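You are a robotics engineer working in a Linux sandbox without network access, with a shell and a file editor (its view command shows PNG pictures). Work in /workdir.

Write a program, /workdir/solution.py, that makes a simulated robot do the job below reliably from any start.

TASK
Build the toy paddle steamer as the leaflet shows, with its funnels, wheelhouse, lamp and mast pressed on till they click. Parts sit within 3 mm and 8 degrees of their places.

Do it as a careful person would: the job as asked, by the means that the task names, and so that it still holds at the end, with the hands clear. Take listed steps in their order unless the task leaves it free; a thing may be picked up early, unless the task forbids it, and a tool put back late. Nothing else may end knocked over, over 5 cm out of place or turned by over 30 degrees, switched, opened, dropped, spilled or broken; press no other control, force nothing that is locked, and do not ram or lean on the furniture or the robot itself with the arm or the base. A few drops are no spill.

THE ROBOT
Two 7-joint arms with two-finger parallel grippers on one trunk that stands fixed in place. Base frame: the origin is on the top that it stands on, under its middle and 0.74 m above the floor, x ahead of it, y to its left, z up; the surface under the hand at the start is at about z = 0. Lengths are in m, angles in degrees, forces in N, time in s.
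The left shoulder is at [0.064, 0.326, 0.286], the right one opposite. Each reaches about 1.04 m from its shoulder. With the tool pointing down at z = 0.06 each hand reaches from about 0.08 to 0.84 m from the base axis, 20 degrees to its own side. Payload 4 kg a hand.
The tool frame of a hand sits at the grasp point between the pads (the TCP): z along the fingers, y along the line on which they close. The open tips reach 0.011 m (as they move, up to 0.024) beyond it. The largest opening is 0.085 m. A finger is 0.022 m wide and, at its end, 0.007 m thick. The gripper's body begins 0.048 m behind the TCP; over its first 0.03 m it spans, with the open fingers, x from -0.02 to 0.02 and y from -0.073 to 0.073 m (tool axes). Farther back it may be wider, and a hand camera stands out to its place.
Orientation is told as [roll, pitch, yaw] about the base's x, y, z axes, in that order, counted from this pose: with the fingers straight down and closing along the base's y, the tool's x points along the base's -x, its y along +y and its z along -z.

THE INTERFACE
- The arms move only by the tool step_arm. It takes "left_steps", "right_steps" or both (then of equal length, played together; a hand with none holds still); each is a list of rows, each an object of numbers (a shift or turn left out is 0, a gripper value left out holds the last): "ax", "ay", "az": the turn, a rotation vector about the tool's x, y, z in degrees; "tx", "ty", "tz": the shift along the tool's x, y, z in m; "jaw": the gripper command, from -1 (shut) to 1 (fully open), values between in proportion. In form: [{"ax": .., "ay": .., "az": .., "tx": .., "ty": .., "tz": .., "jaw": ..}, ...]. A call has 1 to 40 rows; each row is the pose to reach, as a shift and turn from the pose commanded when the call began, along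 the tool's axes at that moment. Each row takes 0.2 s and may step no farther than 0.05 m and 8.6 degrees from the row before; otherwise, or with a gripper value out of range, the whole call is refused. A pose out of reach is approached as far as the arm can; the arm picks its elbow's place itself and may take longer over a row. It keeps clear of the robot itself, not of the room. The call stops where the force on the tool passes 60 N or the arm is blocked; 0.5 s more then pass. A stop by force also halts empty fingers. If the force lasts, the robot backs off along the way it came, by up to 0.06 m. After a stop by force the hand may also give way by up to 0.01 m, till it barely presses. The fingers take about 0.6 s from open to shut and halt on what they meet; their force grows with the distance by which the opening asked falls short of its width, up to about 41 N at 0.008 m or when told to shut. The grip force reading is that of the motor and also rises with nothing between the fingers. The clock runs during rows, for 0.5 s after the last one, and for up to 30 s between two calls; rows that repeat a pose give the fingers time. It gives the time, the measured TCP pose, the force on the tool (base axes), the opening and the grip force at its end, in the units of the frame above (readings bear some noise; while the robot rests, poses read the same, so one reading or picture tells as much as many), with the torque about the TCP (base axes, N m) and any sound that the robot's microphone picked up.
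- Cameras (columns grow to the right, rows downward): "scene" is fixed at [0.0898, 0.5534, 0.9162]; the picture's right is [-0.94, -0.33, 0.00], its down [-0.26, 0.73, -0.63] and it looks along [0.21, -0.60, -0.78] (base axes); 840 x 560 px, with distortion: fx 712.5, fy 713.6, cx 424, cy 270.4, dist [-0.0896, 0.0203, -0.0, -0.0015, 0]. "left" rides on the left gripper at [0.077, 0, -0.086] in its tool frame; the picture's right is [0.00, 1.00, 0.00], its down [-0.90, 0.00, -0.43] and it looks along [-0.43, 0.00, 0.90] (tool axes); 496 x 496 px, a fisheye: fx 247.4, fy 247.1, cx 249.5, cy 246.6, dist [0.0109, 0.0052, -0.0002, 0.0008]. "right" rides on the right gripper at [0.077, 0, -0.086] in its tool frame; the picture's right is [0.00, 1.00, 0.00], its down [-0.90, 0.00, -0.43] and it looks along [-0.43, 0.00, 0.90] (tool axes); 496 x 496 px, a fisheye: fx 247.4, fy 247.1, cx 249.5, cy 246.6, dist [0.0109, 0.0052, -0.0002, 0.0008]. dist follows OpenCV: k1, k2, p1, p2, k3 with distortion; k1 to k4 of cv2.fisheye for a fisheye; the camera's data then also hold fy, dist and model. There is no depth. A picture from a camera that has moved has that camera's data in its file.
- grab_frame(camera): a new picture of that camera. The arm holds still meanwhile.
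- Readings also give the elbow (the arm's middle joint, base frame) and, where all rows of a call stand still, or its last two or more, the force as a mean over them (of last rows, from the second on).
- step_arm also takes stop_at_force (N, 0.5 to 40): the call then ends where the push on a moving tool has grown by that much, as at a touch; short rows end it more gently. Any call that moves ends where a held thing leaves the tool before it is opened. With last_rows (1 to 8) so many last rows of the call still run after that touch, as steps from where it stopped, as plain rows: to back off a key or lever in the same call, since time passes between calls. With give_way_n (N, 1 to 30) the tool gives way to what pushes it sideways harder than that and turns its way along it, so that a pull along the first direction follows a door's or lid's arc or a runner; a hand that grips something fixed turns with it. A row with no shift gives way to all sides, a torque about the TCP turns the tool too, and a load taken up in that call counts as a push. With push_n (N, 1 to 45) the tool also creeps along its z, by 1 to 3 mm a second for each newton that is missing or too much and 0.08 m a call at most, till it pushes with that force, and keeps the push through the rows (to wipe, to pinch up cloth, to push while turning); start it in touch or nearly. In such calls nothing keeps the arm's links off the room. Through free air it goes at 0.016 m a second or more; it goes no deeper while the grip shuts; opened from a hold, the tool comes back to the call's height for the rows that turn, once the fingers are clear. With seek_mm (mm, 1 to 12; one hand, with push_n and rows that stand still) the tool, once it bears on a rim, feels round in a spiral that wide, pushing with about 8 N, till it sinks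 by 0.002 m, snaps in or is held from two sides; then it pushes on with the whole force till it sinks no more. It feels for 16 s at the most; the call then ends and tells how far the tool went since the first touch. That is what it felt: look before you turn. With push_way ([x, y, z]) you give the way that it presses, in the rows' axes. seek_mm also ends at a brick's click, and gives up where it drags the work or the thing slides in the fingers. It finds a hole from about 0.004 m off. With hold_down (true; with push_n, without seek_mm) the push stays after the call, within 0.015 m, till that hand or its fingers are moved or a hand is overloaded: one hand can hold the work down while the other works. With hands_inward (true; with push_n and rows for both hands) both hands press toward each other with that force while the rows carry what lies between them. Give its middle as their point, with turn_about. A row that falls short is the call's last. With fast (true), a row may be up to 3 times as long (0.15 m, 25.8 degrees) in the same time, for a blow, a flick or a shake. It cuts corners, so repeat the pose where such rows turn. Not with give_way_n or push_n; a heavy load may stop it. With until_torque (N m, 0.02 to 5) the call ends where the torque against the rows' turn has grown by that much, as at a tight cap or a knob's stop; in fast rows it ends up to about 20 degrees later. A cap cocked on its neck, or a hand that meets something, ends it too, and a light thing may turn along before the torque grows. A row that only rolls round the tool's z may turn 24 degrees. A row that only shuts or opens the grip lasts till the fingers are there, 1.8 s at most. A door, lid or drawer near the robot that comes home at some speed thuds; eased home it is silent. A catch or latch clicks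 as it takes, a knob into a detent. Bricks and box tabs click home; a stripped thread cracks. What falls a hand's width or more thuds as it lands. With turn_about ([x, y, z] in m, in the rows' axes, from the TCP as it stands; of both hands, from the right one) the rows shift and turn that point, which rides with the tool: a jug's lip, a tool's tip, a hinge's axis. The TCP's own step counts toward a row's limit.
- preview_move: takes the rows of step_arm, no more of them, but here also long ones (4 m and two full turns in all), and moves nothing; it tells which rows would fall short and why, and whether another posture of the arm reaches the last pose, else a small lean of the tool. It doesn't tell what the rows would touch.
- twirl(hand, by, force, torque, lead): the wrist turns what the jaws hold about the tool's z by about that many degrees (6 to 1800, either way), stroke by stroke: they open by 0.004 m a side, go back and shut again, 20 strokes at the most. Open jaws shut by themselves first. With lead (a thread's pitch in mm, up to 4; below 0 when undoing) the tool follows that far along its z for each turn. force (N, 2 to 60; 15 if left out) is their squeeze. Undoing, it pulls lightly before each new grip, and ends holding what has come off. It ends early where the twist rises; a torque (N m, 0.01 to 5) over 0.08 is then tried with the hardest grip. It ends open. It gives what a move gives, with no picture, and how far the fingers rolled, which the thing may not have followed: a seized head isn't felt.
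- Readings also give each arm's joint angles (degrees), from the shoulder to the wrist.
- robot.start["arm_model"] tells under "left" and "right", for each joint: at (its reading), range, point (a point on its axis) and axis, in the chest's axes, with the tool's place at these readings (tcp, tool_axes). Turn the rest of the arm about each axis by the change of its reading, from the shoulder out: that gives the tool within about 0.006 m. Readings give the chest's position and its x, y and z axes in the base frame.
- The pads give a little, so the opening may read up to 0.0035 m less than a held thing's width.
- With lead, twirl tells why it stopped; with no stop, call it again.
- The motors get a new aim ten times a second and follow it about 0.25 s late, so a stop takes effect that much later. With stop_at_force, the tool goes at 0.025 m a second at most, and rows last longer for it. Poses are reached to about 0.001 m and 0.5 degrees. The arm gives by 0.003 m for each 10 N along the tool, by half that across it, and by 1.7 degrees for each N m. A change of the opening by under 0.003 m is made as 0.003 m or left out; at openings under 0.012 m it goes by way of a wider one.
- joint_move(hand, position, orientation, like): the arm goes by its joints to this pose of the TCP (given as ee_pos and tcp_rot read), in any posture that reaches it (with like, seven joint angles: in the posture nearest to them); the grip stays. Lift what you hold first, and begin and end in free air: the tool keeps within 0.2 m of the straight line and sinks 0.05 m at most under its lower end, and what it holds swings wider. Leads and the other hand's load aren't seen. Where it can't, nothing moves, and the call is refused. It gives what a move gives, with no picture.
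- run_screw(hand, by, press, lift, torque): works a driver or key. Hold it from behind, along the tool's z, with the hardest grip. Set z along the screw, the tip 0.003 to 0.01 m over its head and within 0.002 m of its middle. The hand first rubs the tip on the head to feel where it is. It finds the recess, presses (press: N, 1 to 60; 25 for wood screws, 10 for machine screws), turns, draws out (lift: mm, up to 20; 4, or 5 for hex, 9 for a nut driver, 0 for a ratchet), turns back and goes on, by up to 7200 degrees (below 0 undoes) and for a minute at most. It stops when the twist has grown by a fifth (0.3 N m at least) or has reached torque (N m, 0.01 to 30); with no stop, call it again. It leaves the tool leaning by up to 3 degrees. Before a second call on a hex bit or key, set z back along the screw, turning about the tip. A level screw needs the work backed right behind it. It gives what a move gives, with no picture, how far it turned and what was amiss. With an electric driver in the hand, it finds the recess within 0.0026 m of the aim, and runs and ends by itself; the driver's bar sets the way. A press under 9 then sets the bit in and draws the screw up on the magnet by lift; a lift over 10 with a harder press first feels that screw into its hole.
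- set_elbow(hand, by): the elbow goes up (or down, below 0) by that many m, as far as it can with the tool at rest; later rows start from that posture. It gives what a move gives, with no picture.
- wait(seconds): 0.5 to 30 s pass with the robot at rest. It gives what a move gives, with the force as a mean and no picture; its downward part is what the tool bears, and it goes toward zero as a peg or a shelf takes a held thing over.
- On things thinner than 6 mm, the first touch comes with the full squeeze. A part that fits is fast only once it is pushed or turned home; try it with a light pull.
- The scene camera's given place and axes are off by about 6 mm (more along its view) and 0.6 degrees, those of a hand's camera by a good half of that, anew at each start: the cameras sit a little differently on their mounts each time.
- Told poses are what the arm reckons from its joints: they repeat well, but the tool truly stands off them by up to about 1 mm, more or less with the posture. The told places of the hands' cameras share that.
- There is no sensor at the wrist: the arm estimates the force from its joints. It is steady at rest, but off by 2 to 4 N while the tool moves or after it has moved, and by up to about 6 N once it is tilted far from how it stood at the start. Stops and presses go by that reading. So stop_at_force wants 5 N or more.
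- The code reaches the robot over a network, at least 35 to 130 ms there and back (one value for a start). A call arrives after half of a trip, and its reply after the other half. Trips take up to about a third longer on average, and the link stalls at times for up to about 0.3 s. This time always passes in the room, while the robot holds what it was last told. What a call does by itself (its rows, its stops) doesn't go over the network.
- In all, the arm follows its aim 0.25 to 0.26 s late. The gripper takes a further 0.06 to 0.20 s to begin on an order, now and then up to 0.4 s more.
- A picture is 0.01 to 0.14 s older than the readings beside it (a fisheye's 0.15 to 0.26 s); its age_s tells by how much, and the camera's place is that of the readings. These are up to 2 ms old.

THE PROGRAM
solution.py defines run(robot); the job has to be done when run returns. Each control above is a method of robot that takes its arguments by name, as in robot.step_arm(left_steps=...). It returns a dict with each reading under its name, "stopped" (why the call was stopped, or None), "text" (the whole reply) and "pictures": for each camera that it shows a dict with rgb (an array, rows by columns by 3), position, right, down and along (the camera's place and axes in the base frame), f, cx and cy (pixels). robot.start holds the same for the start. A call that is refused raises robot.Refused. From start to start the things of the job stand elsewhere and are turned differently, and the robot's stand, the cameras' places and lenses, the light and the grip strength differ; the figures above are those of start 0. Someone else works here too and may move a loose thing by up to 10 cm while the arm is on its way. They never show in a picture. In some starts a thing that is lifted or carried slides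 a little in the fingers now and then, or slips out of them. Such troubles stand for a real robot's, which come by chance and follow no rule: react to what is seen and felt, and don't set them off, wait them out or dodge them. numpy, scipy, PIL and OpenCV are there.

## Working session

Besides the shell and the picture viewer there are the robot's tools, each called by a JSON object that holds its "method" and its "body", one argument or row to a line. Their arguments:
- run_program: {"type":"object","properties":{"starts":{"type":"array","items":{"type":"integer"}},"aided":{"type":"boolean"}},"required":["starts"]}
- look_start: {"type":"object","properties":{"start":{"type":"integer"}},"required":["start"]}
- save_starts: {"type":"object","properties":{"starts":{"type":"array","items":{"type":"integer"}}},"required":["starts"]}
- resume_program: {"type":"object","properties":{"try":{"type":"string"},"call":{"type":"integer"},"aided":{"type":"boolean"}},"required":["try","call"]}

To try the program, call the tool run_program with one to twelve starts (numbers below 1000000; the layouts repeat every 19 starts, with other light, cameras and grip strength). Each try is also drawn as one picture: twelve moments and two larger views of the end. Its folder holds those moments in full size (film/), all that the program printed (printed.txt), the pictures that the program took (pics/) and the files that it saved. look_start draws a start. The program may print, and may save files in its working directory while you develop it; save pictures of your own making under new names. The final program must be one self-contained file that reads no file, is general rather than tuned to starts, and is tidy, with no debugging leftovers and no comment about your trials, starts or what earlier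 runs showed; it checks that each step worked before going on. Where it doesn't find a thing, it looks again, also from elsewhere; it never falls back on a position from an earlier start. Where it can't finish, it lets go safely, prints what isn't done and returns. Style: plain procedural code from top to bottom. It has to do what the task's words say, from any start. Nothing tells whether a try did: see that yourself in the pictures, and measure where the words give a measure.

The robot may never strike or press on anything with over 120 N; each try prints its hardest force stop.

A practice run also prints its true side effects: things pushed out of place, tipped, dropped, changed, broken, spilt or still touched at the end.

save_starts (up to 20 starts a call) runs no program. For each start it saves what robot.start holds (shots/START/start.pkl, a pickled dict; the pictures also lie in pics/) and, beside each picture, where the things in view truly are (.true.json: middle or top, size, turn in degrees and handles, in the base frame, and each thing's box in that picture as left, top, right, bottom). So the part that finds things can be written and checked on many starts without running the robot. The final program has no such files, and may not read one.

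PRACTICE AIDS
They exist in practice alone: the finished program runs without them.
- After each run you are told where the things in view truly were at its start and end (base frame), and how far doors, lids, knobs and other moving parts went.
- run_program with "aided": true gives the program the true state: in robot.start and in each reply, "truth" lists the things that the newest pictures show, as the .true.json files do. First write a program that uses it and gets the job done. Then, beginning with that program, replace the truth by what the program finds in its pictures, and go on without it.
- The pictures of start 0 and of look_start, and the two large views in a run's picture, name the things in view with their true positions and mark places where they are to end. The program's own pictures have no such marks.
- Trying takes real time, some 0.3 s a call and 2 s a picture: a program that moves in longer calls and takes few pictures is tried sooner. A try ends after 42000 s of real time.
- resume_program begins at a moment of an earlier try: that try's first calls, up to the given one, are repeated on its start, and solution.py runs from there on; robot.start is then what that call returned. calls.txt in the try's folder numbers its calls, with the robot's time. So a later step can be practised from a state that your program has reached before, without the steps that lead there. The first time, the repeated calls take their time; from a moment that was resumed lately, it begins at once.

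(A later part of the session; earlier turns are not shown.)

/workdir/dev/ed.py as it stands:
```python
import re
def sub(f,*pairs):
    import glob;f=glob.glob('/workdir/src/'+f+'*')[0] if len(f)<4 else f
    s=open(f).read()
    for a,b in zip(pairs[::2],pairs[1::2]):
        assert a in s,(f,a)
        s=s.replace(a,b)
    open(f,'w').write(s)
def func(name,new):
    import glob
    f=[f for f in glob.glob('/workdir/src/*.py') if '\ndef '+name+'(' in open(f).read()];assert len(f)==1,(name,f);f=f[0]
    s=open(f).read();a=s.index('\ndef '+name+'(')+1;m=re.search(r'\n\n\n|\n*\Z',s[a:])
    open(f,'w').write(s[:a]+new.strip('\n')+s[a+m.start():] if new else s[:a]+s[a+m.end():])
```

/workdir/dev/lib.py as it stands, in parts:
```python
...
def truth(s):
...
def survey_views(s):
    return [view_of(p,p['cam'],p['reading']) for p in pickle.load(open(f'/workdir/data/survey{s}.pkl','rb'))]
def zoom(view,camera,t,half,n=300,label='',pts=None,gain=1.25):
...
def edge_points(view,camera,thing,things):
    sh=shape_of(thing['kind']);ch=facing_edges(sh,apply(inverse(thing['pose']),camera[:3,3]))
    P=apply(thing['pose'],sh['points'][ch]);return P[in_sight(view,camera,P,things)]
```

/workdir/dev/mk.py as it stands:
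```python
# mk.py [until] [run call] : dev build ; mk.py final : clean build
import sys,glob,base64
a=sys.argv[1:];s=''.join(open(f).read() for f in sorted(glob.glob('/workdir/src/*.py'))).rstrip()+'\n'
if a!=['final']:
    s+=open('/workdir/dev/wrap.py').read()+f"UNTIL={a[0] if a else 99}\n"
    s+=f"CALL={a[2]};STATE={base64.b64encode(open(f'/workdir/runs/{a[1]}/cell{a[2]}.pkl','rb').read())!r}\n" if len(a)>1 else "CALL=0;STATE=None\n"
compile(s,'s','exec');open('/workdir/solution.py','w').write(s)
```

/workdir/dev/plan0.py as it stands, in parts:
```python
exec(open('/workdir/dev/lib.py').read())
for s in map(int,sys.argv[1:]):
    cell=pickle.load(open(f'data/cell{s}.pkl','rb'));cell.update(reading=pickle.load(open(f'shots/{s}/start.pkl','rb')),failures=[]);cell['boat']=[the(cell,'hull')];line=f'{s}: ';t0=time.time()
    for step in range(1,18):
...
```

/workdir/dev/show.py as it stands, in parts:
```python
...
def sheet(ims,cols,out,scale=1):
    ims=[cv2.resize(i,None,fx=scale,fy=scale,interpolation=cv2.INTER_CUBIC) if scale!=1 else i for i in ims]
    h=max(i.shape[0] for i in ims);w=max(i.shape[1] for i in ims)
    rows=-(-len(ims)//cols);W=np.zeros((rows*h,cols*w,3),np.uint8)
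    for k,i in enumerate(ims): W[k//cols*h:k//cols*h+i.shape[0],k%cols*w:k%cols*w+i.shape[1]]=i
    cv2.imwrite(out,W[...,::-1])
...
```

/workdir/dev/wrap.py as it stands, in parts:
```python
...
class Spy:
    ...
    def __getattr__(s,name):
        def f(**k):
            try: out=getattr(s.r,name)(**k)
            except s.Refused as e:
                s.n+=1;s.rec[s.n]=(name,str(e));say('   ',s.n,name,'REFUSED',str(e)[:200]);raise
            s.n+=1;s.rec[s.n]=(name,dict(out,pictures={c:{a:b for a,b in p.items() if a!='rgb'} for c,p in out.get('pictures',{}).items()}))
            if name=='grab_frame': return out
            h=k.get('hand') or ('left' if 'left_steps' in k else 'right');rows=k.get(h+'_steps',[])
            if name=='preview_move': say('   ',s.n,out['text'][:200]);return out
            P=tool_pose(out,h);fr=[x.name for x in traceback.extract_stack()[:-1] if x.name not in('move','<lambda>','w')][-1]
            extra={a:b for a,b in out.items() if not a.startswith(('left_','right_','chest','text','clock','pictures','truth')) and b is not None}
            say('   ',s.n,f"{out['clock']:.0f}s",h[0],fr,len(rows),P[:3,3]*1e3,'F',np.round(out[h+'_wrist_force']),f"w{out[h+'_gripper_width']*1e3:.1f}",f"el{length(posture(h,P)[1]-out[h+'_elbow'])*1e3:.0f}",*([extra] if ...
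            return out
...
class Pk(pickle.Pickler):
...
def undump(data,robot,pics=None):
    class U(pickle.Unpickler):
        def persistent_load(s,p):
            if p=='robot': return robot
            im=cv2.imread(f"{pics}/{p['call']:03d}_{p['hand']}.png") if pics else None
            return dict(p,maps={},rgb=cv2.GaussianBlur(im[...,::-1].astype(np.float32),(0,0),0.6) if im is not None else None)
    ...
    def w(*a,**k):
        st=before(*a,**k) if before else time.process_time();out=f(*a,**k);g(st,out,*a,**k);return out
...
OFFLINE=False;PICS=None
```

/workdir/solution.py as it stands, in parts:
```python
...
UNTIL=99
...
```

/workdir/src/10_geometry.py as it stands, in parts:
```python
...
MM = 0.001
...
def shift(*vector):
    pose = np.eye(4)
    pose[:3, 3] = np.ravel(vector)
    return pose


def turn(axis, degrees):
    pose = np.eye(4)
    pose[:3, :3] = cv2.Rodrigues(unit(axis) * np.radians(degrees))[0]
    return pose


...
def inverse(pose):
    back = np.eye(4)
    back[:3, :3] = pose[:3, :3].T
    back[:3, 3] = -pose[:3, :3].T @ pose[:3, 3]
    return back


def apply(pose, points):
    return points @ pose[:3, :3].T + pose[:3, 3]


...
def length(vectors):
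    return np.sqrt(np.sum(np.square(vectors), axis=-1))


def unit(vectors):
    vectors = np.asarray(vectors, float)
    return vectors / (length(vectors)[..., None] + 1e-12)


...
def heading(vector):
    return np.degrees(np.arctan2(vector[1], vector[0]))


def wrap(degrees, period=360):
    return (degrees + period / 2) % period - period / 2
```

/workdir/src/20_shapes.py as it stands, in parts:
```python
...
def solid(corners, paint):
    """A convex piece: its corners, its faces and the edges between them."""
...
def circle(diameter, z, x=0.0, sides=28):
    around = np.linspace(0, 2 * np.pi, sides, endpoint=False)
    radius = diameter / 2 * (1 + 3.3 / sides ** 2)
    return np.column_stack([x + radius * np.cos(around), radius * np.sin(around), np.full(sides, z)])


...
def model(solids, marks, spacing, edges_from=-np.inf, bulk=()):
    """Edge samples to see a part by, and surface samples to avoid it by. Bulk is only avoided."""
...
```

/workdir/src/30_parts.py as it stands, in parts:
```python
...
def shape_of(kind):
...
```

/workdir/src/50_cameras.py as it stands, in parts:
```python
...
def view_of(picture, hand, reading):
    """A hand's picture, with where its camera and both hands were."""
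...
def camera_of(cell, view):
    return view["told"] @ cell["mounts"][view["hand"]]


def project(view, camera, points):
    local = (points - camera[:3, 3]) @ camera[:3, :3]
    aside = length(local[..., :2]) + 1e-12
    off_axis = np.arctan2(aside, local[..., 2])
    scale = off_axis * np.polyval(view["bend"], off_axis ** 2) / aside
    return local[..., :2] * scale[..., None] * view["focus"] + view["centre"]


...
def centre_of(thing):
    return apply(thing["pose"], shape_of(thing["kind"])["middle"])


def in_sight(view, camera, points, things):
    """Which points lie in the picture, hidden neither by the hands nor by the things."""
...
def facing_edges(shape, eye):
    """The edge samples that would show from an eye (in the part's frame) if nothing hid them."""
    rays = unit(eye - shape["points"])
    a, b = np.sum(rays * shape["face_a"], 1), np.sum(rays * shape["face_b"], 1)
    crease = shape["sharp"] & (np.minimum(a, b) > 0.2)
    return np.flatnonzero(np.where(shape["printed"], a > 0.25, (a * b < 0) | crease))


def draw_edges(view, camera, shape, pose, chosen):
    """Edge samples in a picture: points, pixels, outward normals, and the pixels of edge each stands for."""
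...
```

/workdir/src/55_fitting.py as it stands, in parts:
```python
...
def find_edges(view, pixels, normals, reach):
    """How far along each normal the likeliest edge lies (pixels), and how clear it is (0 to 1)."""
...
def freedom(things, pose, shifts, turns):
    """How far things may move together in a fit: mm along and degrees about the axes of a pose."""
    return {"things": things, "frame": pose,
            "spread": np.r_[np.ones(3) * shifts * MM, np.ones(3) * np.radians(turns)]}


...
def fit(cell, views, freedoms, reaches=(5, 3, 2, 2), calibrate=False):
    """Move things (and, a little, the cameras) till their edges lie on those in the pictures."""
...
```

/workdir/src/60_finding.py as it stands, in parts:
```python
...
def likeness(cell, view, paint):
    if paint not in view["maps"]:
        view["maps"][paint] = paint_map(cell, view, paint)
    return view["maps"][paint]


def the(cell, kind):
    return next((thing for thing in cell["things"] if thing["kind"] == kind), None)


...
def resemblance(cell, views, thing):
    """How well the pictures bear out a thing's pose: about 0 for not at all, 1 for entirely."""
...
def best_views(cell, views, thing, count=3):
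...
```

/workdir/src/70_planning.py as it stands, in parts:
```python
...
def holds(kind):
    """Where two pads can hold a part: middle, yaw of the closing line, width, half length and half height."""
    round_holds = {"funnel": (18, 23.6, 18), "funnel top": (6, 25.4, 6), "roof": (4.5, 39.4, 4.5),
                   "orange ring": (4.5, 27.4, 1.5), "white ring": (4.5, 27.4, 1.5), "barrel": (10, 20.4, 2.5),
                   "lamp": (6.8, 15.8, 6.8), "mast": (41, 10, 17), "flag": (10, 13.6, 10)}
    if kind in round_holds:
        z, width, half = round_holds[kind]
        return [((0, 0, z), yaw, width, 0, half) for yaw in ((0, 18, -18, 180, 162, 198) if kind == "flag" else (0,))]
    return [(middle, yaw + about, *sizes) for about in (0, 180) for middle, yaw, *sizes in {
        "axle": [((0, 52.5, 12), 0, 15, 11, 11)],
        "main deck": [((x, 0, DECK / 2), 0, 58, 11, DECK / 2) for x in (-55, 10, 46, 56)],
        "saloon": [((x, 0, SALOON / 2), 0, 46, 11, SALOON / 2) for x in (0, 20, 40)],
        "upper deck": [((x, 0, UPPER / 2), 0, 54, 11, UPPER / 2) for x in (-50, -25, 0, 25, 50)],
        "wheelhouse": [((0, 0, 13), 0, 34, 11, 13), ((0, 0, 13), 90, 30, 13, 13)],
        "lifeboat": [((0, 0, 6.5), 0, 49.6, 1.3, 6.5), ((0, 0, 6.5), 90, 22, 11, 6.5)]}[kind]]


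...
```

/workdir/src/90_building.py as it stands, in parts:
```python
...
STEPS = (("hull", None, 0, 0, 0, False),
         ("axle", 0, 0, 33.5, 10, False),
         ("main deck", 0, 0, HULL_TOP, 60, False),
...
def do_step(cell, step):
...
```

```bash
cd /workdir; sed -i "s/a.startswith(('left_','right_',/a.startswith(('left_','right_','left joints','right joints',/" dev/wrap.py
cat > dev/rp.py <<'E'
exec(open('/workdir/dev/lib.py').read());exec(open('/workdir/dev/wrap.py').read());OFFLINE=True;UNTIL=99;time.sleep=lambda s:0
class Refused(Exception): pass
class Tape:
    Refused=Refused
    def __init__(s,run,n=0):
        s.dir=glob.glob(f'/workdir/runs/{run}')[0];s.rec=pickle.load(open(s.dir+'/rec.pkl','rb'));s.n=n;s.start=s.reading(n)
    def reading(s,n):
        for k in range(n,0,-1):
            if k in s.rec and not isinstance(s.rec[k][1],str) and 'clock' in s.rec[k][1] and 'left_ee_pos' in s.rec[k][1]: return s.rec[k][1]
        return pickle.load(open(s.dir+'/start.pkl','rb'))
    def reply(s,n):
        out=s.rec[n][1]
        if isinstance(out,str): raise Refused(out)
        return dict(out,pictures={c:dict(p,rgb=cv2.imread(f'{s.dir}/pics/{n:03d}_{c}.png')[...,::-1]) for c,p in out['pictures'].items()})
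    def view(s,n):
        (h,p),=s.reply(n)['pictures'].items();return dict(view_of(p,h,s.reading(n)),call=n)
    def cell(s,n): return undump(open(f'{s.dir}/cell{n}.pkl','rb').read(),Spy(s,n),s.dir+'/pics')
    def __getattr__(s,name):
        def f(**k):
            s.n+=1
            if s.n not in s.rec or s.rec[s.n][0]!=name or s.n>STOP: print('tape ends',s.n,name);raise SystemExit
            return s.reply(s.n)
        return f
STOP=9999
def replay(run,n,stop):
    global STOP;STOP=stop;T=Tape(run,n);cell=T.cell(n)
    try:
        while 1:
            if not do_step(cell,len(cell['boat'])): break
    except SystemExit: pass
    return T,cell
def pic(cell,v,t,half=None,n=400,things=None,c=None):
    cam=v.get('camera',camera_of(cell,v))
    return zoom(v,cam,centre_of(t) if c is None else c,half or shape_of(t['kind'])['radius']*1.3,n,v.get('call',''),[edge_points(v,cam,q,cell['things']+[t]) for q in ([t] if things is None else things)])
def raw(v): return np.clip(v['rgb']*1.15,0,255).astype('uint8')
E
cat > /tmp/e.py <<'E'
exec(open('/workdir/dev/rp.py').read())
T=Tape('009_start0');cell=T.cell(27);t=the(cell,'axle');t['pose']=shift(.271,.216,.0365)@turn(Z,93)
sheet([pic(cell,T.view(n),t,n=600) for n in (30,37)]+[pic(cell,v,t,n=600) for v in t['views'][:1]],3,'pics/a.png')
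E
python /tmp/e.py; head -22 runs/009_start0/printed.txt | cut -c1-90
```

```text
    1 7s l straighten 0 [540.1 339.7 259.6] F [-1.  2. -0.] w85.3 el6
    2 8s l travel 4 [539.9 340.4 260.3] F [ 0.  2. -1.] w85.3 el6 {"left joints allow a tu
    4 11s l travel 10 [359.5 300.1 219.3] F [-0.  0.  1.] w85.3 el8 {"left joints allow a 
    6 14s l travel 8 [249.9 220.3 200.2] F [-0. -0.  1.] w85.3 el18 {"left joints allow a 
    8 17s l travel 10 [330.4  49.6 189.1] F [-1.  2. -0.] w85.3 el37 {"left joints allow a
    10 21s l travel 16 [320.1  80.4 189.7] F [0. 1. 0.] w85.3 el1 {"left joints allow a tu
    12 25s r park 14 [ 379.1 -470.3  245.9] F [0. 0. 1.] w85.3 el12 {"right joints allow a
    13 29s l travel 17 [329.6  50.2 190.2] F [-2.  1. -0.] w85.3 el30 {"left joints allow 
    15 32s r travel 10 [ 541.1 -340.2  258.8] F [-2. -0.  1.] w85.3 el41 {"right joints al
    17 35s r travel 10 [ 359.4 -300.7  220.5] F [-0. -1.  1.] w85.3 el19 {"right joints al
    19 38s r travel 8 [ 249.8 -219.8  200.6] F [1. 0. 2.] w85.3 el35 {"right joints allow 
    21 46s l park 34 [379.8 470.2 240.4] F [-1. -1. -1.] w85.3 el12 {"left joints allow a 
    22 49s r travel 10 [330.1 -50.4 188.9] F [-1. -1.  2.] w85.3 el64 {"right joints allow
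    24 53s r travel 16 [319.9 -79.9 190.6] F [-1.  1.  2.] w85.3 el22 {"right joints allow
    26 57s r travel 17 [329.6 -50.  189.6] F [-2.  0.  1.] w85.3 el12 {"right joints allow
STEP 1 axle call 27
  plan axle (1.56, 'left', 0.006, 30, 0) 0.5s
    28 95s r park 34 [ 379.6 -469.9  241.7] F [1. 1. 0.] w85.3 el1 {"right joints allow a 
    29 101s l travel 22 [219.3 198.8 110.4] F [-1.  1.  3.] w27.6 el7 {"left joints allow 
  close 30 True 0.6 [272.6 215.9  37.1] moved [ 0.7 -0.2 -0. ] [0.  0.  8.5]
  plan axle (1.2, 'left', 0.006, 30, 0) 0.5s
    31 104s l take 3 [222.6 191.1 100. ] F [-1.  0.  3.] w27.6 el11 {"left joints allow a [ WARN:0@0.214] global loadsave.cpp:275 findDecoder imread_('/workdir/runs/009_start0/pics/027_right.png'): can't open/read file: check file path/integrity
[ WARN:0@0.236] global loadsave.cpp:275 findDecoder imread_('/workdir/runs/009_start0/pics/027_right.png'): can't open/read file: check file path/integrity
[ WARN:0@0.280] global loadsave.cpp:275 findDecoder imread_('/workdir/runs/009_start0/pics/018_right.png'): can't open/read file: check file path/integrity
[ WARN:0@0.289] global loadsave.cpp:275 findDecoder imread_('/workdir/runs/009_start0/pics/027_right.png'): can't open/read file: check file path/integrity
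[ WARN:0@0.289] global loadsave.cpp:275 findDecoder imread_('/workdir/runs/009_start0/pics/005_left.png'): can't open/read file: check file path/integrity
[ WARN:0@0.289] global loadsave.cpp:275 findDecoder imread_('/workdir/runs/009_start0/pics/007_left.png'): can't open/read file: check file path/integrity
[ WARN:0@0.316] global loadsave.cpp:275 findDecoder imread_('/workdir/runs/009_start0/pics/005_left.png'): can't open/read file: check file path/integrity
[ WARN:0@0.317] global loadsave.cpp:275 findDecoder imread_('/workdir/runs/009_start0/pics/027_right.png'): can't open/read file: check file path/integrity
[ WARN:0@0.317] global loadsave.cpp:275 findDecoder imread_('/workdir/runs/009_start0/pics/018_right.png'): can't open/read file: check file path/integrity
[ WARN:0@0.379] global loadsave.cpp:275 findDecoder imread_('/workdir/runs/009_start0/pics/005_left.png'): can't open/read file: check file path/integrity
[ WARN:0@0.388] global loadsave.cpp:275 findDecoder imread_('/workdir/runs/009_start0/pics/003_left.png'): can't open/read file: check file path/integrity
[ WARN:0@0.388] global loadsave.cpp:275 findDecoder imread_('/workdir/runs/009_start0/pics/018_right.png'): can't open/read file: check file path/integrity
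[ WARN:0@0.397] global loadsave.cpp:275 findDecoder imread_('/workdir/runs/009_start0/pics/027_right.png'): can't open/read file: check file path/integrity
[ WARN:0@0.397] global loadsave.cpp:275 findDecoder imread_('/workdir/runs/009_start0/pics/007_left.png'): can't open/read file: check file path/integrity
[ WARN:0@0.397] global loadsave.cpp:275 findDecoder imread_('/workdir/runs/009_start0/pics/005_left.png'): can't open/read file: check file path/integrity
[ WARN:0@0.416] global loadsave.cpp:275 findDecoder imread_('/workdir/runs/009_start0/pics/027_right.png'): can't open/read file: check file path/integrity
[ WARN:0@0.425] global loadsave.cpp:275 findDecoder imread_('/workdir/runs/009_start0/pics/018_right.png'): can't open/read file: check file path/integrity
[ WARN:0@0.425] global loadsave.cpp:275 findDecoder imread_('/workdir/runs/009_start0/pics/016_right.png'): can't open/read file: check file path/integrity
[ WARN:0@0.435] global loadsave.cpp:275 findDecoder imread_('/workdir/runs/009_start0/pics/018_right.png'): can't open/read file: check file path/integrity
[ WARN:0@0.435] global loadsave.cpp:275 findDecoder imread_('/workdir/runs/009_start0/pics/016_right.png'): can't open/read file: check file path/integrity
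[ WARN:0@0.444] global loadsave.cpp:275 findDecoder imread_('/workdir/runs/009_start0/pics/003_left.png'): can't open/read file: check file path/integrity
[ WARN:0@0.444] global loadsave.cpp:275 findDecoder imread_('/workdir/runs/009_start0/pics/005_left.png'): can't open/read file: check file path/integrity
[ WARN:0@0.453] global loadsave.cpp:275 findDecoder imread_('/workdir/runs/009_start0/pics/003_left.png'): can't open/read file: check file path/integrity
[ WARN:0@0.453] global loadsave.cpp:275 findDecoder imread_('/workdir/runs/009_start0/pics/005_left.png'): can't open/read file: check file path/integrity
[ WARN:0@0.462] global loadsave.cpp:275 findDecoder imread_('/workdir/runs/009_start0/pics/003_left.png'): can't open/read file: check file path/integrity
[ WARN:0@0.490] global loadsave.cpp:275 findDecoder imread_('/workdir/runs/009_start0/pics/027_right.png'): can't open/read file: check file path/integrity
[ WARN:0@0.491] global loadsave.cpp:275 findDecoder imread_('/workdir/runs/009_start0/pics/030_left.png'): can't open/read file: check file path/integrity
Traceback (most recent call last):
  File "/tmp/e.py", line 3, in <module>
    sheet([pic(cell,T.view(n),t,n=600) for n in (30,37)]+[pic(cell,v,t,n=600) for v in t['views'][:1]],3,'pics/a.png')
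                    ~~~~~~^^^
  File "<string>", line 16, in view
  File "<string>", line 14, in reply
TypeError: 'NoneType' object is not subscriptable
```

View /workdir/pics/a.png

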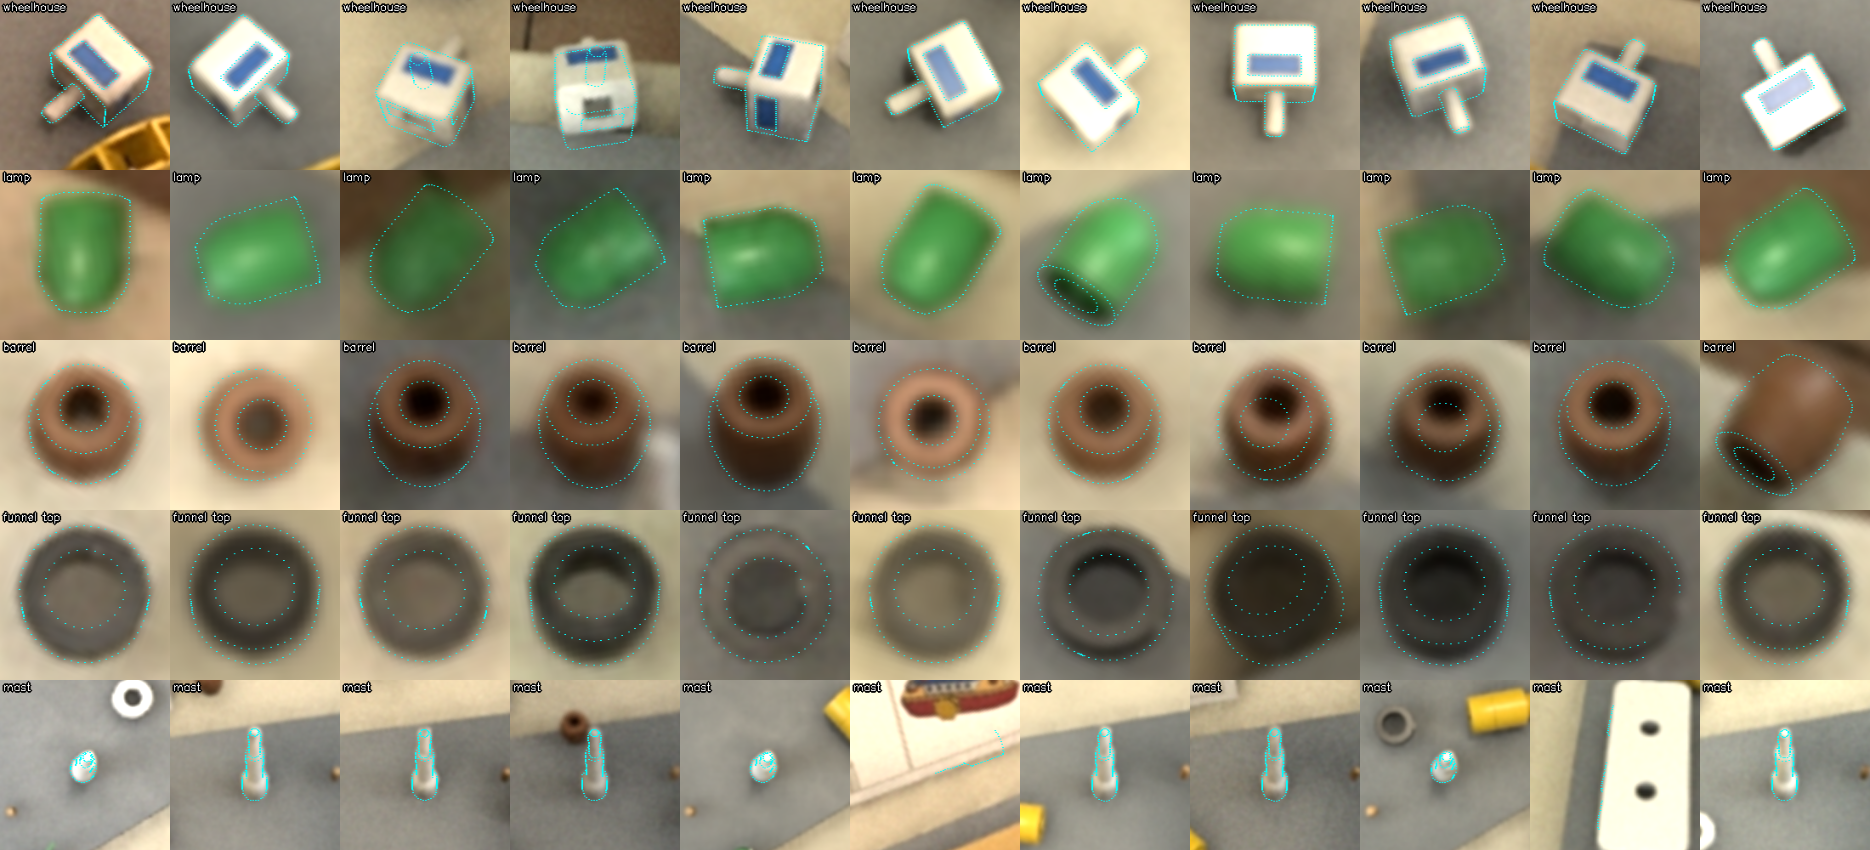

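```bash
cd /workdir; ls runs/009_start0/pics/*.png | xargs -n1 basename | tr '\n' ' '; grep grab runs/009_start0/calls.txt | tr '\n' ';'; cat runs/009_start0/pics/$(ls runs/009_start0/pics | grep json | tail -1) | head -c 700; df -h /workdir | tail -1; du -sh runs data
```

```text
000_left.png 000_right.png 000_scene.png 004_left.png 006_left.png 009_left.png 011_left.png 014_left.png 018_left.png 020_right.png 023_right.png 025_right.png 029_right.png 032_right.png 034_right.png 039_left.png 047_left.png 3 8.6 s grab_frame;5 11.7 s grab_frame;7 14.3 s grab_frame;9 17.4 s grab_frame;11 21.7 s grab_frame;14 29.7 s grab_frame;16 32.8 s grab_frame;18 35.9 s grab_frame;20 38.6 s grab_frame;23 49.1 s grab_frame;25 53.4 s grab_frame;27 57.9 s grab_frame;30 101.4 s grab_frame;37 111.4 s grab_frame;{"position": [0.3404, 0.098, 0.1457], "right": [-0.9924, -0.123, 0.003], "down": [-0.0673, 0.5626, 0.824], "along": [-0.103, 0.8176, -0.5666], "f": 247.4, "cx": 249.5, "cy": 246.6, "fy": 247.1, "dist": [0.0109, 0.0052, -0.0002, 0.0008], "model": "fisheye", "age_s": 0.257}/dev/vda        252G  2.2G   79G   3% /
459M	runs
165M	data
```

```bash
cd /workdir; python - <<'E'
exec(open('/workdir/dev/ed.py').read())
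sub('/workdir/dev/wrap.py','''cv2.imread(f"{pics}/{p['call']:03d}_{p['hand']}.png") if pics else None''',"cv2.imread(pics[p['call']]) if pics and p['call'] in pics else None")
sub('/workdir/dev/rp.py',"s.start=s.reading(n)\n","s.start=s.reading(n)\n        s.pics=dict(zip(sorted(k for k in s.rec if s.rec[k][0]=='grab_frame')[::-1],sorted(glob.glob(s.dir+'/pics/*.png'),key=lambda f:int(f.split('/')[-1].split('_')[0]))[::-1]))\n","cv2.imread(f'{s.dir}/pics/{n:03d}_{c}.png')","cv2.imread(s.pics[n])","s.dir+'/pics')","s.pics)")
E
python /tmp/e.py
```

```text
(no output)
```

View /workdir/pics/a.png

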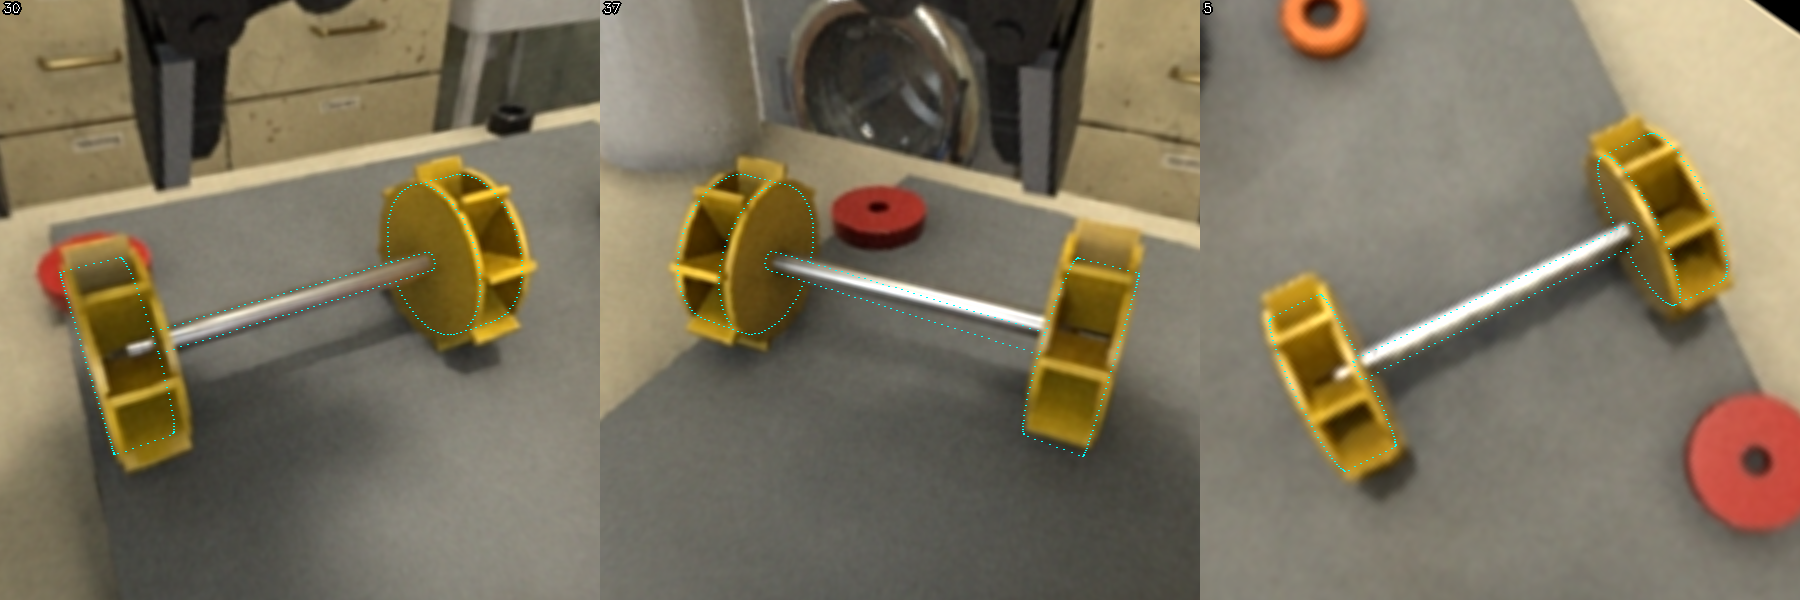

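```bash
cd /workdir; cat > dev/sf.py <<'E'
# shapefit(kind, maker, p0, cases) ; cases = [(cell, views, thing)]
_shape_of=shape_of;OVER={}
def shape_of(k): return OVER.get(k) or _shape_of(k)
def shapefit(kind,maker,grad,p,cases,free=None,its=4):
    p=np.array(p,float)
    for it in range(its):
        OVER[kind]=sh=maker(*p);A=[];b=[];W=[]
        for cell,views,t in cases:
            fit(cell,views,[free(cell,t) if free else freedom([t],shift(centre_of(t)),(3,3,1),(1,1,5))],(3,2,2))
            for v in views:
                cam=v['camera'];ch=facing_edges(sh,apply(inverse(t['pose']),cam[:3,3]));ch=ch[in_sight(v,cam,apply(t['pose'],sh['points'][ch]),cell['things']+[t])]
                if len(ch)<5: continue
                P,px,n,sz=draw_edges(v,cam,sh,t['pose'],ch);m,cl=find_edges(v,px,n,2.5)
                G=np.array(grad(sh['points'][ch]*1e3,p))@t['pose'][:3,:3].T
                A.append(np.sum((project(v,cam,P+G*1e-4)-px)*n,2).T*10);b.append(m);W.append(cl*sz)
        A,b,W=np.vstack(A),np.concatenate(b),np.concatenate(W);d=0*p
        for _ in range(5): w=W/(1+((b-A@d)/.6)**2);d=np.linalg.solve(A.T*w@A+np.eye(len(p)),A.T@(w*b))
        p+=d;print(kind,p.round(2).tolist(),round(np.mean([resemblance(c,v,t) for c,v,t in cases]),3))
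    return p
E
python - <<'E'
exec(open('/workdir/dev/ed.py').read())
func('axle_shape','''
def axle_shape(disc=48, inner=42, outer=60, rod=5):
    def drum(diameter, ends, paint, sides):
        return solid(np.vstack([circle(diameter, y, 0, sides) for y in ends])[:, [0, 2, 1]], paint)
    wheels = [drum(disc, (inner * side, outer * side), "yellow", 28) for side in (1, -1)]
    rims = [dict(wheel, edges=wheel["edges"][np.ptp(wheel["edges"][:, :2, 1], axis=1) < MM]) for wheel in wheels]
    return model(rims + [drum(rod, (-inner, inner), "steel", 12)], [], 2,
                 bulk=[drum(55.5, (y - 3, y + 3), "yellow", 40) for y in (-55, -47, 47, 55)])
''')
E
cat > /tmp/e.py <<'E'
exec(open('/workdir/dev/lib.py').read());exec(open('/workdir/dev/sf.py').read())
cases=[]
for s in (0,1,2,4,5,7,8,9,10,13):
    cell=pickle.load(open(f'data/cell{s}.pkl','rb'));t=the(cell,'axle');cases.append((cell,best_views(cell,survey_views(s),t,5),t))
def grad(P,p):
    rad=unit(P*[1,0,1]);rod=(length(P*[1,0,1])<8)[:,None];sy=np.sign(P*Y);inn=(abs(P[:,1])<50)[:,None]
    return [rad/2*~rod,sy*(inn&~rod),sy*~inn,rad/2*rod]
shapefit('axle',axle_shape,grad,[48,42,60,5],cases,its=5)
for (cell,v,t),s in zip(cases,(0,1,2,4,5,7,8,9,10,13)):
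    q=[q for q in truth(s) if q['kind']=='axle']
    if q: print(s,(centre_of(t)-q[0]['centre'])*1e3,wrap(heading(t['pose'][:3,0])-q[0]['yaw'],180).round(1))
E
OMP_NUM_THREADS=1 python /tmp/e.py
```

```text
axle [49.51, 41.91, 60.06, 4.15] 0.839
axle [50.26, 41.75, 60.14, 4.04] 0.918
axle [50.68, 41.68, 60.13, 4.02] 0.938
axle [50.89, 41.66, 60.11, 4.02] 0.943
axle [50.96, 41.65, 60.11, 4.02] 0.944
0 [ 0.53 -1.43  1.03] 0.1
1 [ 0.12 -0.61  1.82] -0.1
2 [-0.55 -0.47  1.08] 0.2
4 [-0.71 -0.76  0.52] 0.9
5 [ 0.64 -0.88  0.74] -0.1
7 [-0.06 -0.81  1.65] -0.2
8 [-0.29 -1.01  1.01] -0.2
9 [-0.46 -1.23  1.32] 0.0
10 [ 0.56 -0.81  1.04] -0.1
13 [-0.47  0.24  2.44] -0.2
```

```bash
cd /workdir; python - <<'E'
exec(open('/workdir/dev/ed.py').read())
sub('30','disc=48, inner=42, outer=60, rod=5','','drum(disc, (inner * side, outer * side)','drum(51, (41.8 * side, 60.1 * side)','drum(rod, (-inner, inner)','drum(4, (-42, 42)')
sub('70','((0, 52.5, 12), 0, 15, 11, 11)','((0, 51, 13), 0, 18, 11, 11)')
sub('90','("axle", 0, 0, 33.5, 10, False)','("axle", 0, 0, 33, 10, False)')
E
python dev/mk.py 99 009_start0 27
```

```text
(no output)
```

{"method": "resume_program", "body": {
  "try": "009_start0",
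  "call": 27
}}

```text
start 0: the program ran to its end; ended at 161 s after 43 calls; force stops 0; side effects: none; picture: runs/010_start0/film.png
truly, at the start (base frame, m): paddle wheel axle middle [0.271, 0.216, 0.037], turned 93.0 degrees; main deck middle [0.455, -0.025, 0.025], turned -90.0 degrees; boat saloon middle [0.25, -0.02, 0.022], turned -90.0 degrees; upper deck middle [0.231, -0.327, 0.018], turned 115.0 degrees; funnel top middle [0.465, 0.363, 0.006], turned 30.0 degrees; funnel top middle [0.383, -0.247, 0.015], turned -78.0 degrees; wheelhouse roof middle [0.219, 0.289, 0.014], turned -124.0 degrees; lifeboat middle [0.269, -0.144, 0.016], turned 53.0 degrees; lifebuoy ring middle [0.284, 0.103, 0.014], turned 102.0 degrees; lifebuoy ring middle [0.328, -0.199, 0.014], turned -55.0 degrees; cargo barrel middle [0.384, -0.379, 0.019], turned 125.0 degrees; boat flag middle [0.313, -0.328, 0.019], turned -86.0 degrees; boat funnel middle [0.41, 0.18, 0.021], turned -31.0 degrees; boat funnel middle [0.415, -0.199, 0.021], turned 114.0 degrees; boat wheelhouse middle [0.434, 0.238, 0.024], turned -168.0 degrees; boat lamp middle [0.491, 0.138, 0.017], turned 159.0 degrees
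truly, at the end (base frame, m): paddle wheel axle middle [0.355, -0.006, 0.041], turned 90.0 degrees; main deck middle [0.354, -0.025, 0.065], turned -90.0 degrees; boat saloon middle [0.25, -0.02, 0.022], turned -90.0 degrees; upper deck middle [0.231, -0.327, 0.018], turned 115.0 degrees; funnel top middle [0.465, 0.363, 0.006], turned 30.0 degrees; funnel top middle [0.383, -0.247, 0.015], turned -78.0 degrees; wheelhouse roof middle [0.219, 0.289, 0.014], turned -124.0 degrees; lifeboat middle [0.269, -0.144, 0.016], turned 54.0 degrees; lifebuoy ring middle [0.284, 0.103, 0.014], turned 102.0 degrees; lifebuoy ring middle [0.328, -0.199, 0.014], turned -55.0 degrees; cargo barrel middle [0.384, -0.379, 0.019], turned 125.0 degrees; boat flag middle [0.313, -0.328, 0.019], turned -86.0 degrees; boat funnel middle [0.41, 0.18, 0.021], turned -31.0 degrees; boat funnel middle [0.415, -0.199, 0.021], turned 114.0 degrees; boat wheelhouse middle [0.434, 0.238, 0.024], turned -168.0 degrees; boat lamp middle [0.49, 0.137, 0.017], turned -112.0 degrees
0.64] off [-8.3 -0.6 14.2] [-0.5 -0.  -0.4]
    40 95s l fit_part 1 [304.6  -4.6  90.7] F [-0.  1. -0.] w18.1 el13
    41 96s l fit_part 4 [304.5  -4.5  85.2] F [-1. -0. -0.] w18.1 el13
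    42 98s l fit_part 3 [304.3  -5.3  78.9] F [-0.  0.  1.] w18.1 el12
    43 99s l set_fingers 1 [304.2  -5.1  77.7] F [-0.  0.  0.] w22.8 el13
    44 100s l rise 4 [304.4  -4.7 127.7] F [ 1.  1. -1.] w22.8 el10
  fit [45, 46] hull [0.1 0.1 0. ] [0.  0.  0.1] axle [-0.5 -0.3 -0.4] [-0.7 -0.  -0.5] [0.93, 0.69] off [-0.5 -0.2 -0.4] [-0.6  0.  -0.6]
STEP 2 main deck call 46
  plan main deck (2.96, 'right', 0.006, 0, 0) 2.4s
    47 105s r raise_elbow 0 [484.6   8.5 159.8] F [-0.  1. -0.] w85.3 el49
    48 110s l park 22 [380.  470.3 240.8] F [ 0.  0. -2.] w22.8 el1
    49 118s r travel 35 [454.9 -56.6  85.5] F [1. 1. 0.] w70.0 el66
  close 50 True 1.16 [455.8 -26.1  25. ] moved [1.1 0.2 0. ] [-0.  0. -0.]
  plan main deck (2.39, 'right', 0.006, 0, 0) 1.1s
    51 121s r take 2 [455.8 -57.   76.3] F [0. 0. 0.] w70.0 el65
    52 124s r take 10 [456.1 -56.7  30.5] F [-0.  1.  2.] w70.0 el64
    53 125s r set_fingers 1 [456.1 -56.7  30.5] F [-0.  1.  2.] w58.0 el64
    54 126s r rise 3 [455.6 -57.3  55.5] F [-2.  2.  0.] w58.0 el66
    55 128s r travel 9 [356.6 -53.9 139.1] F [1. 1. 0.] w58.0 el62
    57 138s l look_across 40 [444.7 243.4 184.3] F [-0.  1. -2.] w85.3 el43
    58 142s l look_across 17 [427.5 145.9 160.8] F [ 1.  1. -3.] w85.3 el79
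  fit [56, 59] hull [ 0.9 -1.1  0. ] [-0.  -0.  -0.6] main deck [0.5 0.4 0.4] [-0.3 -0.4 -0.3] [1.09, 1.0] off [-2.6  1.8 67.5] [ 0.3 -0.4  0.6]
    60 144s r fit_part 1 [354.4 -57.6 133. ] F [ 0.  1. -0.] w58.0 el62
    61 145s r fit_part 4 [354.5 -56.2 127.4] F [ 0.  1. -0.] w58.0 el63
    62 149s r fit_part 16 [354.9 -56.9  70.4] F [ 1. -1.  1.] w58.0 el62
    63 150s r set_fingers 1 [354.8 -56.9  69.4] F [ 1.  0. -0.] w62.9 el62
    64 151s r rise 4 [355.1 -57.3 120.3] F [0. 0. 1.] w62.9 el62
  fit [65, 66] hull [-0.   0.8  0. ] [0.  0.  0.4] main deck [-0.7  0.2 -0.3] [-0.  -0.4  0.2] [1.03, 1.05] off [-0.7 -0.6 -0.3] [-0.  -0.4 -0.2]
STEP 3 saloon call 66
  plan saloon (1.79, 'right', 0.006, 8, 7) 2.6s
    67 157s r travel 7 [250.  -58.4  80. ] F [1. 1. 1.] w58.0 el60
  close 68 False 1.14 [250.4 -20.6  22. ] moved [0. 0. 0.] [0. 0. 0.]
  plan saloon (1.29, 'right', 0.006, 8, 7) 1.1s
    69 161s r travel 4 [250.5 -59.9  80. ] F [ 1.  1. -0.] w58.0 el61
  close 70 False 1.14 [250.4 -20.6  22. ] moved [0. 0. 0.] [0. 0. 0.]
Not done 3
```

```bash
cd /workdir; cat > /tmp/e.py <<'E'
exec(open('/workdir/dev/rp.py').read())
T=Tape('010_start0');cell=T.cell(66);t=the(cell,'saloon')
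g=lambda a:np.repeat((a*255).astype('uint8')[...,None],3,2)
v=T.view(68)
sheet([raw(v),g(likeness(cell,v,'white')),pic(cell,v,t,n=496)]+[raw(T.view(n)) for n in (45,46,56,59,65)],4,'pics/a.png')
E
OMP_NUM_THREADS=1 python /tmp/e.py; head -20 runs/010_start0/printed.txt
```

```text
STEP 1 axle call 27
  plan axle (1.57, 'left', 0.006, 30, 0) 0.7s
    28 66s r park 34 [ 378.8 -470.   241.8] F [-0.  2.  2.] w85.3 el1
    29 72s l travel 22 [220.1 198.9 109.8] F [-1.  2.  3.] w30.4 el6
  close 30 True 1.04 [271.4 215.6  37.1] moved [0.4 0.9 0. ] [-0.  -0.   4.3]
  plan axle (1.14, 'left', 0.006, 30, 0) 0.5s
    31 74s l take 2 [222.4 194.4  99.8] F [-1.  3.  3.] w30.4 el9
    32 76s l take 7 [220.9 195.4  69.1] F [-0.  1.  3.] w30.4 el11
    33 77s l set_fingers 1 [220.9 195.4  69.1] F [-0.  1.  3.] w18.1 el10
    34 78s l rise 3 [220.6 195.3  93.9] F [-1.  1. -1.] w18.1 el8
    35 82s l travel 12 [304.8  -5.1  94.7] F [-0.  1. -1.] w18.1 el11
    37 91s r look_across 40 [ 512.1 -101.2  175.6] F [-1. -0.  1.] w85.3 el84
    38 94s r look_across 11 [484.    8.2 159.4] F [ 0.  2. -0.] w85.3 el96
  fit [36, 39] hull [-0.5  0.4  0. ] [0. 0. 0.] axle [-0.2 -0.3  0.3] [0.7 0.1 0.4] [0.88, 0.64] off [-8.3 -0.6 14.2] [-0.5 -0.  -0.4]
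    40 95s l fit_part 1 [304.6  -4.6  90.7] F [-0.  1. -0.] w18.1 el13
    41 96s l fit_part 4 [304.5  -4.5  85.2] F [-1. -0. -0.] w18.1 el13
    42 98s l fit_part 3 [304.3  -5.3  78.9] F [-0.  0.  1.] w18.1 el12
    43 99s l set_fingers 1 [304.2  -5.1  77.7] F [-0.  0.  0.] w22.8 el13
    44 100s l rise 4 [304.4  -4.7 127.7] F [ 1.  1. -1.] w22.8 el10
  fit [45, 46] hull [0.1 0.1 0. ] [0.  0.  0.1] axle [-0.5 -0.3 -0.4] [-0.7 -0.  -0.5] [0.93, 0.69] off [-0.5 -0.2 -0.4] [-0.6  0.  -0.6]
```

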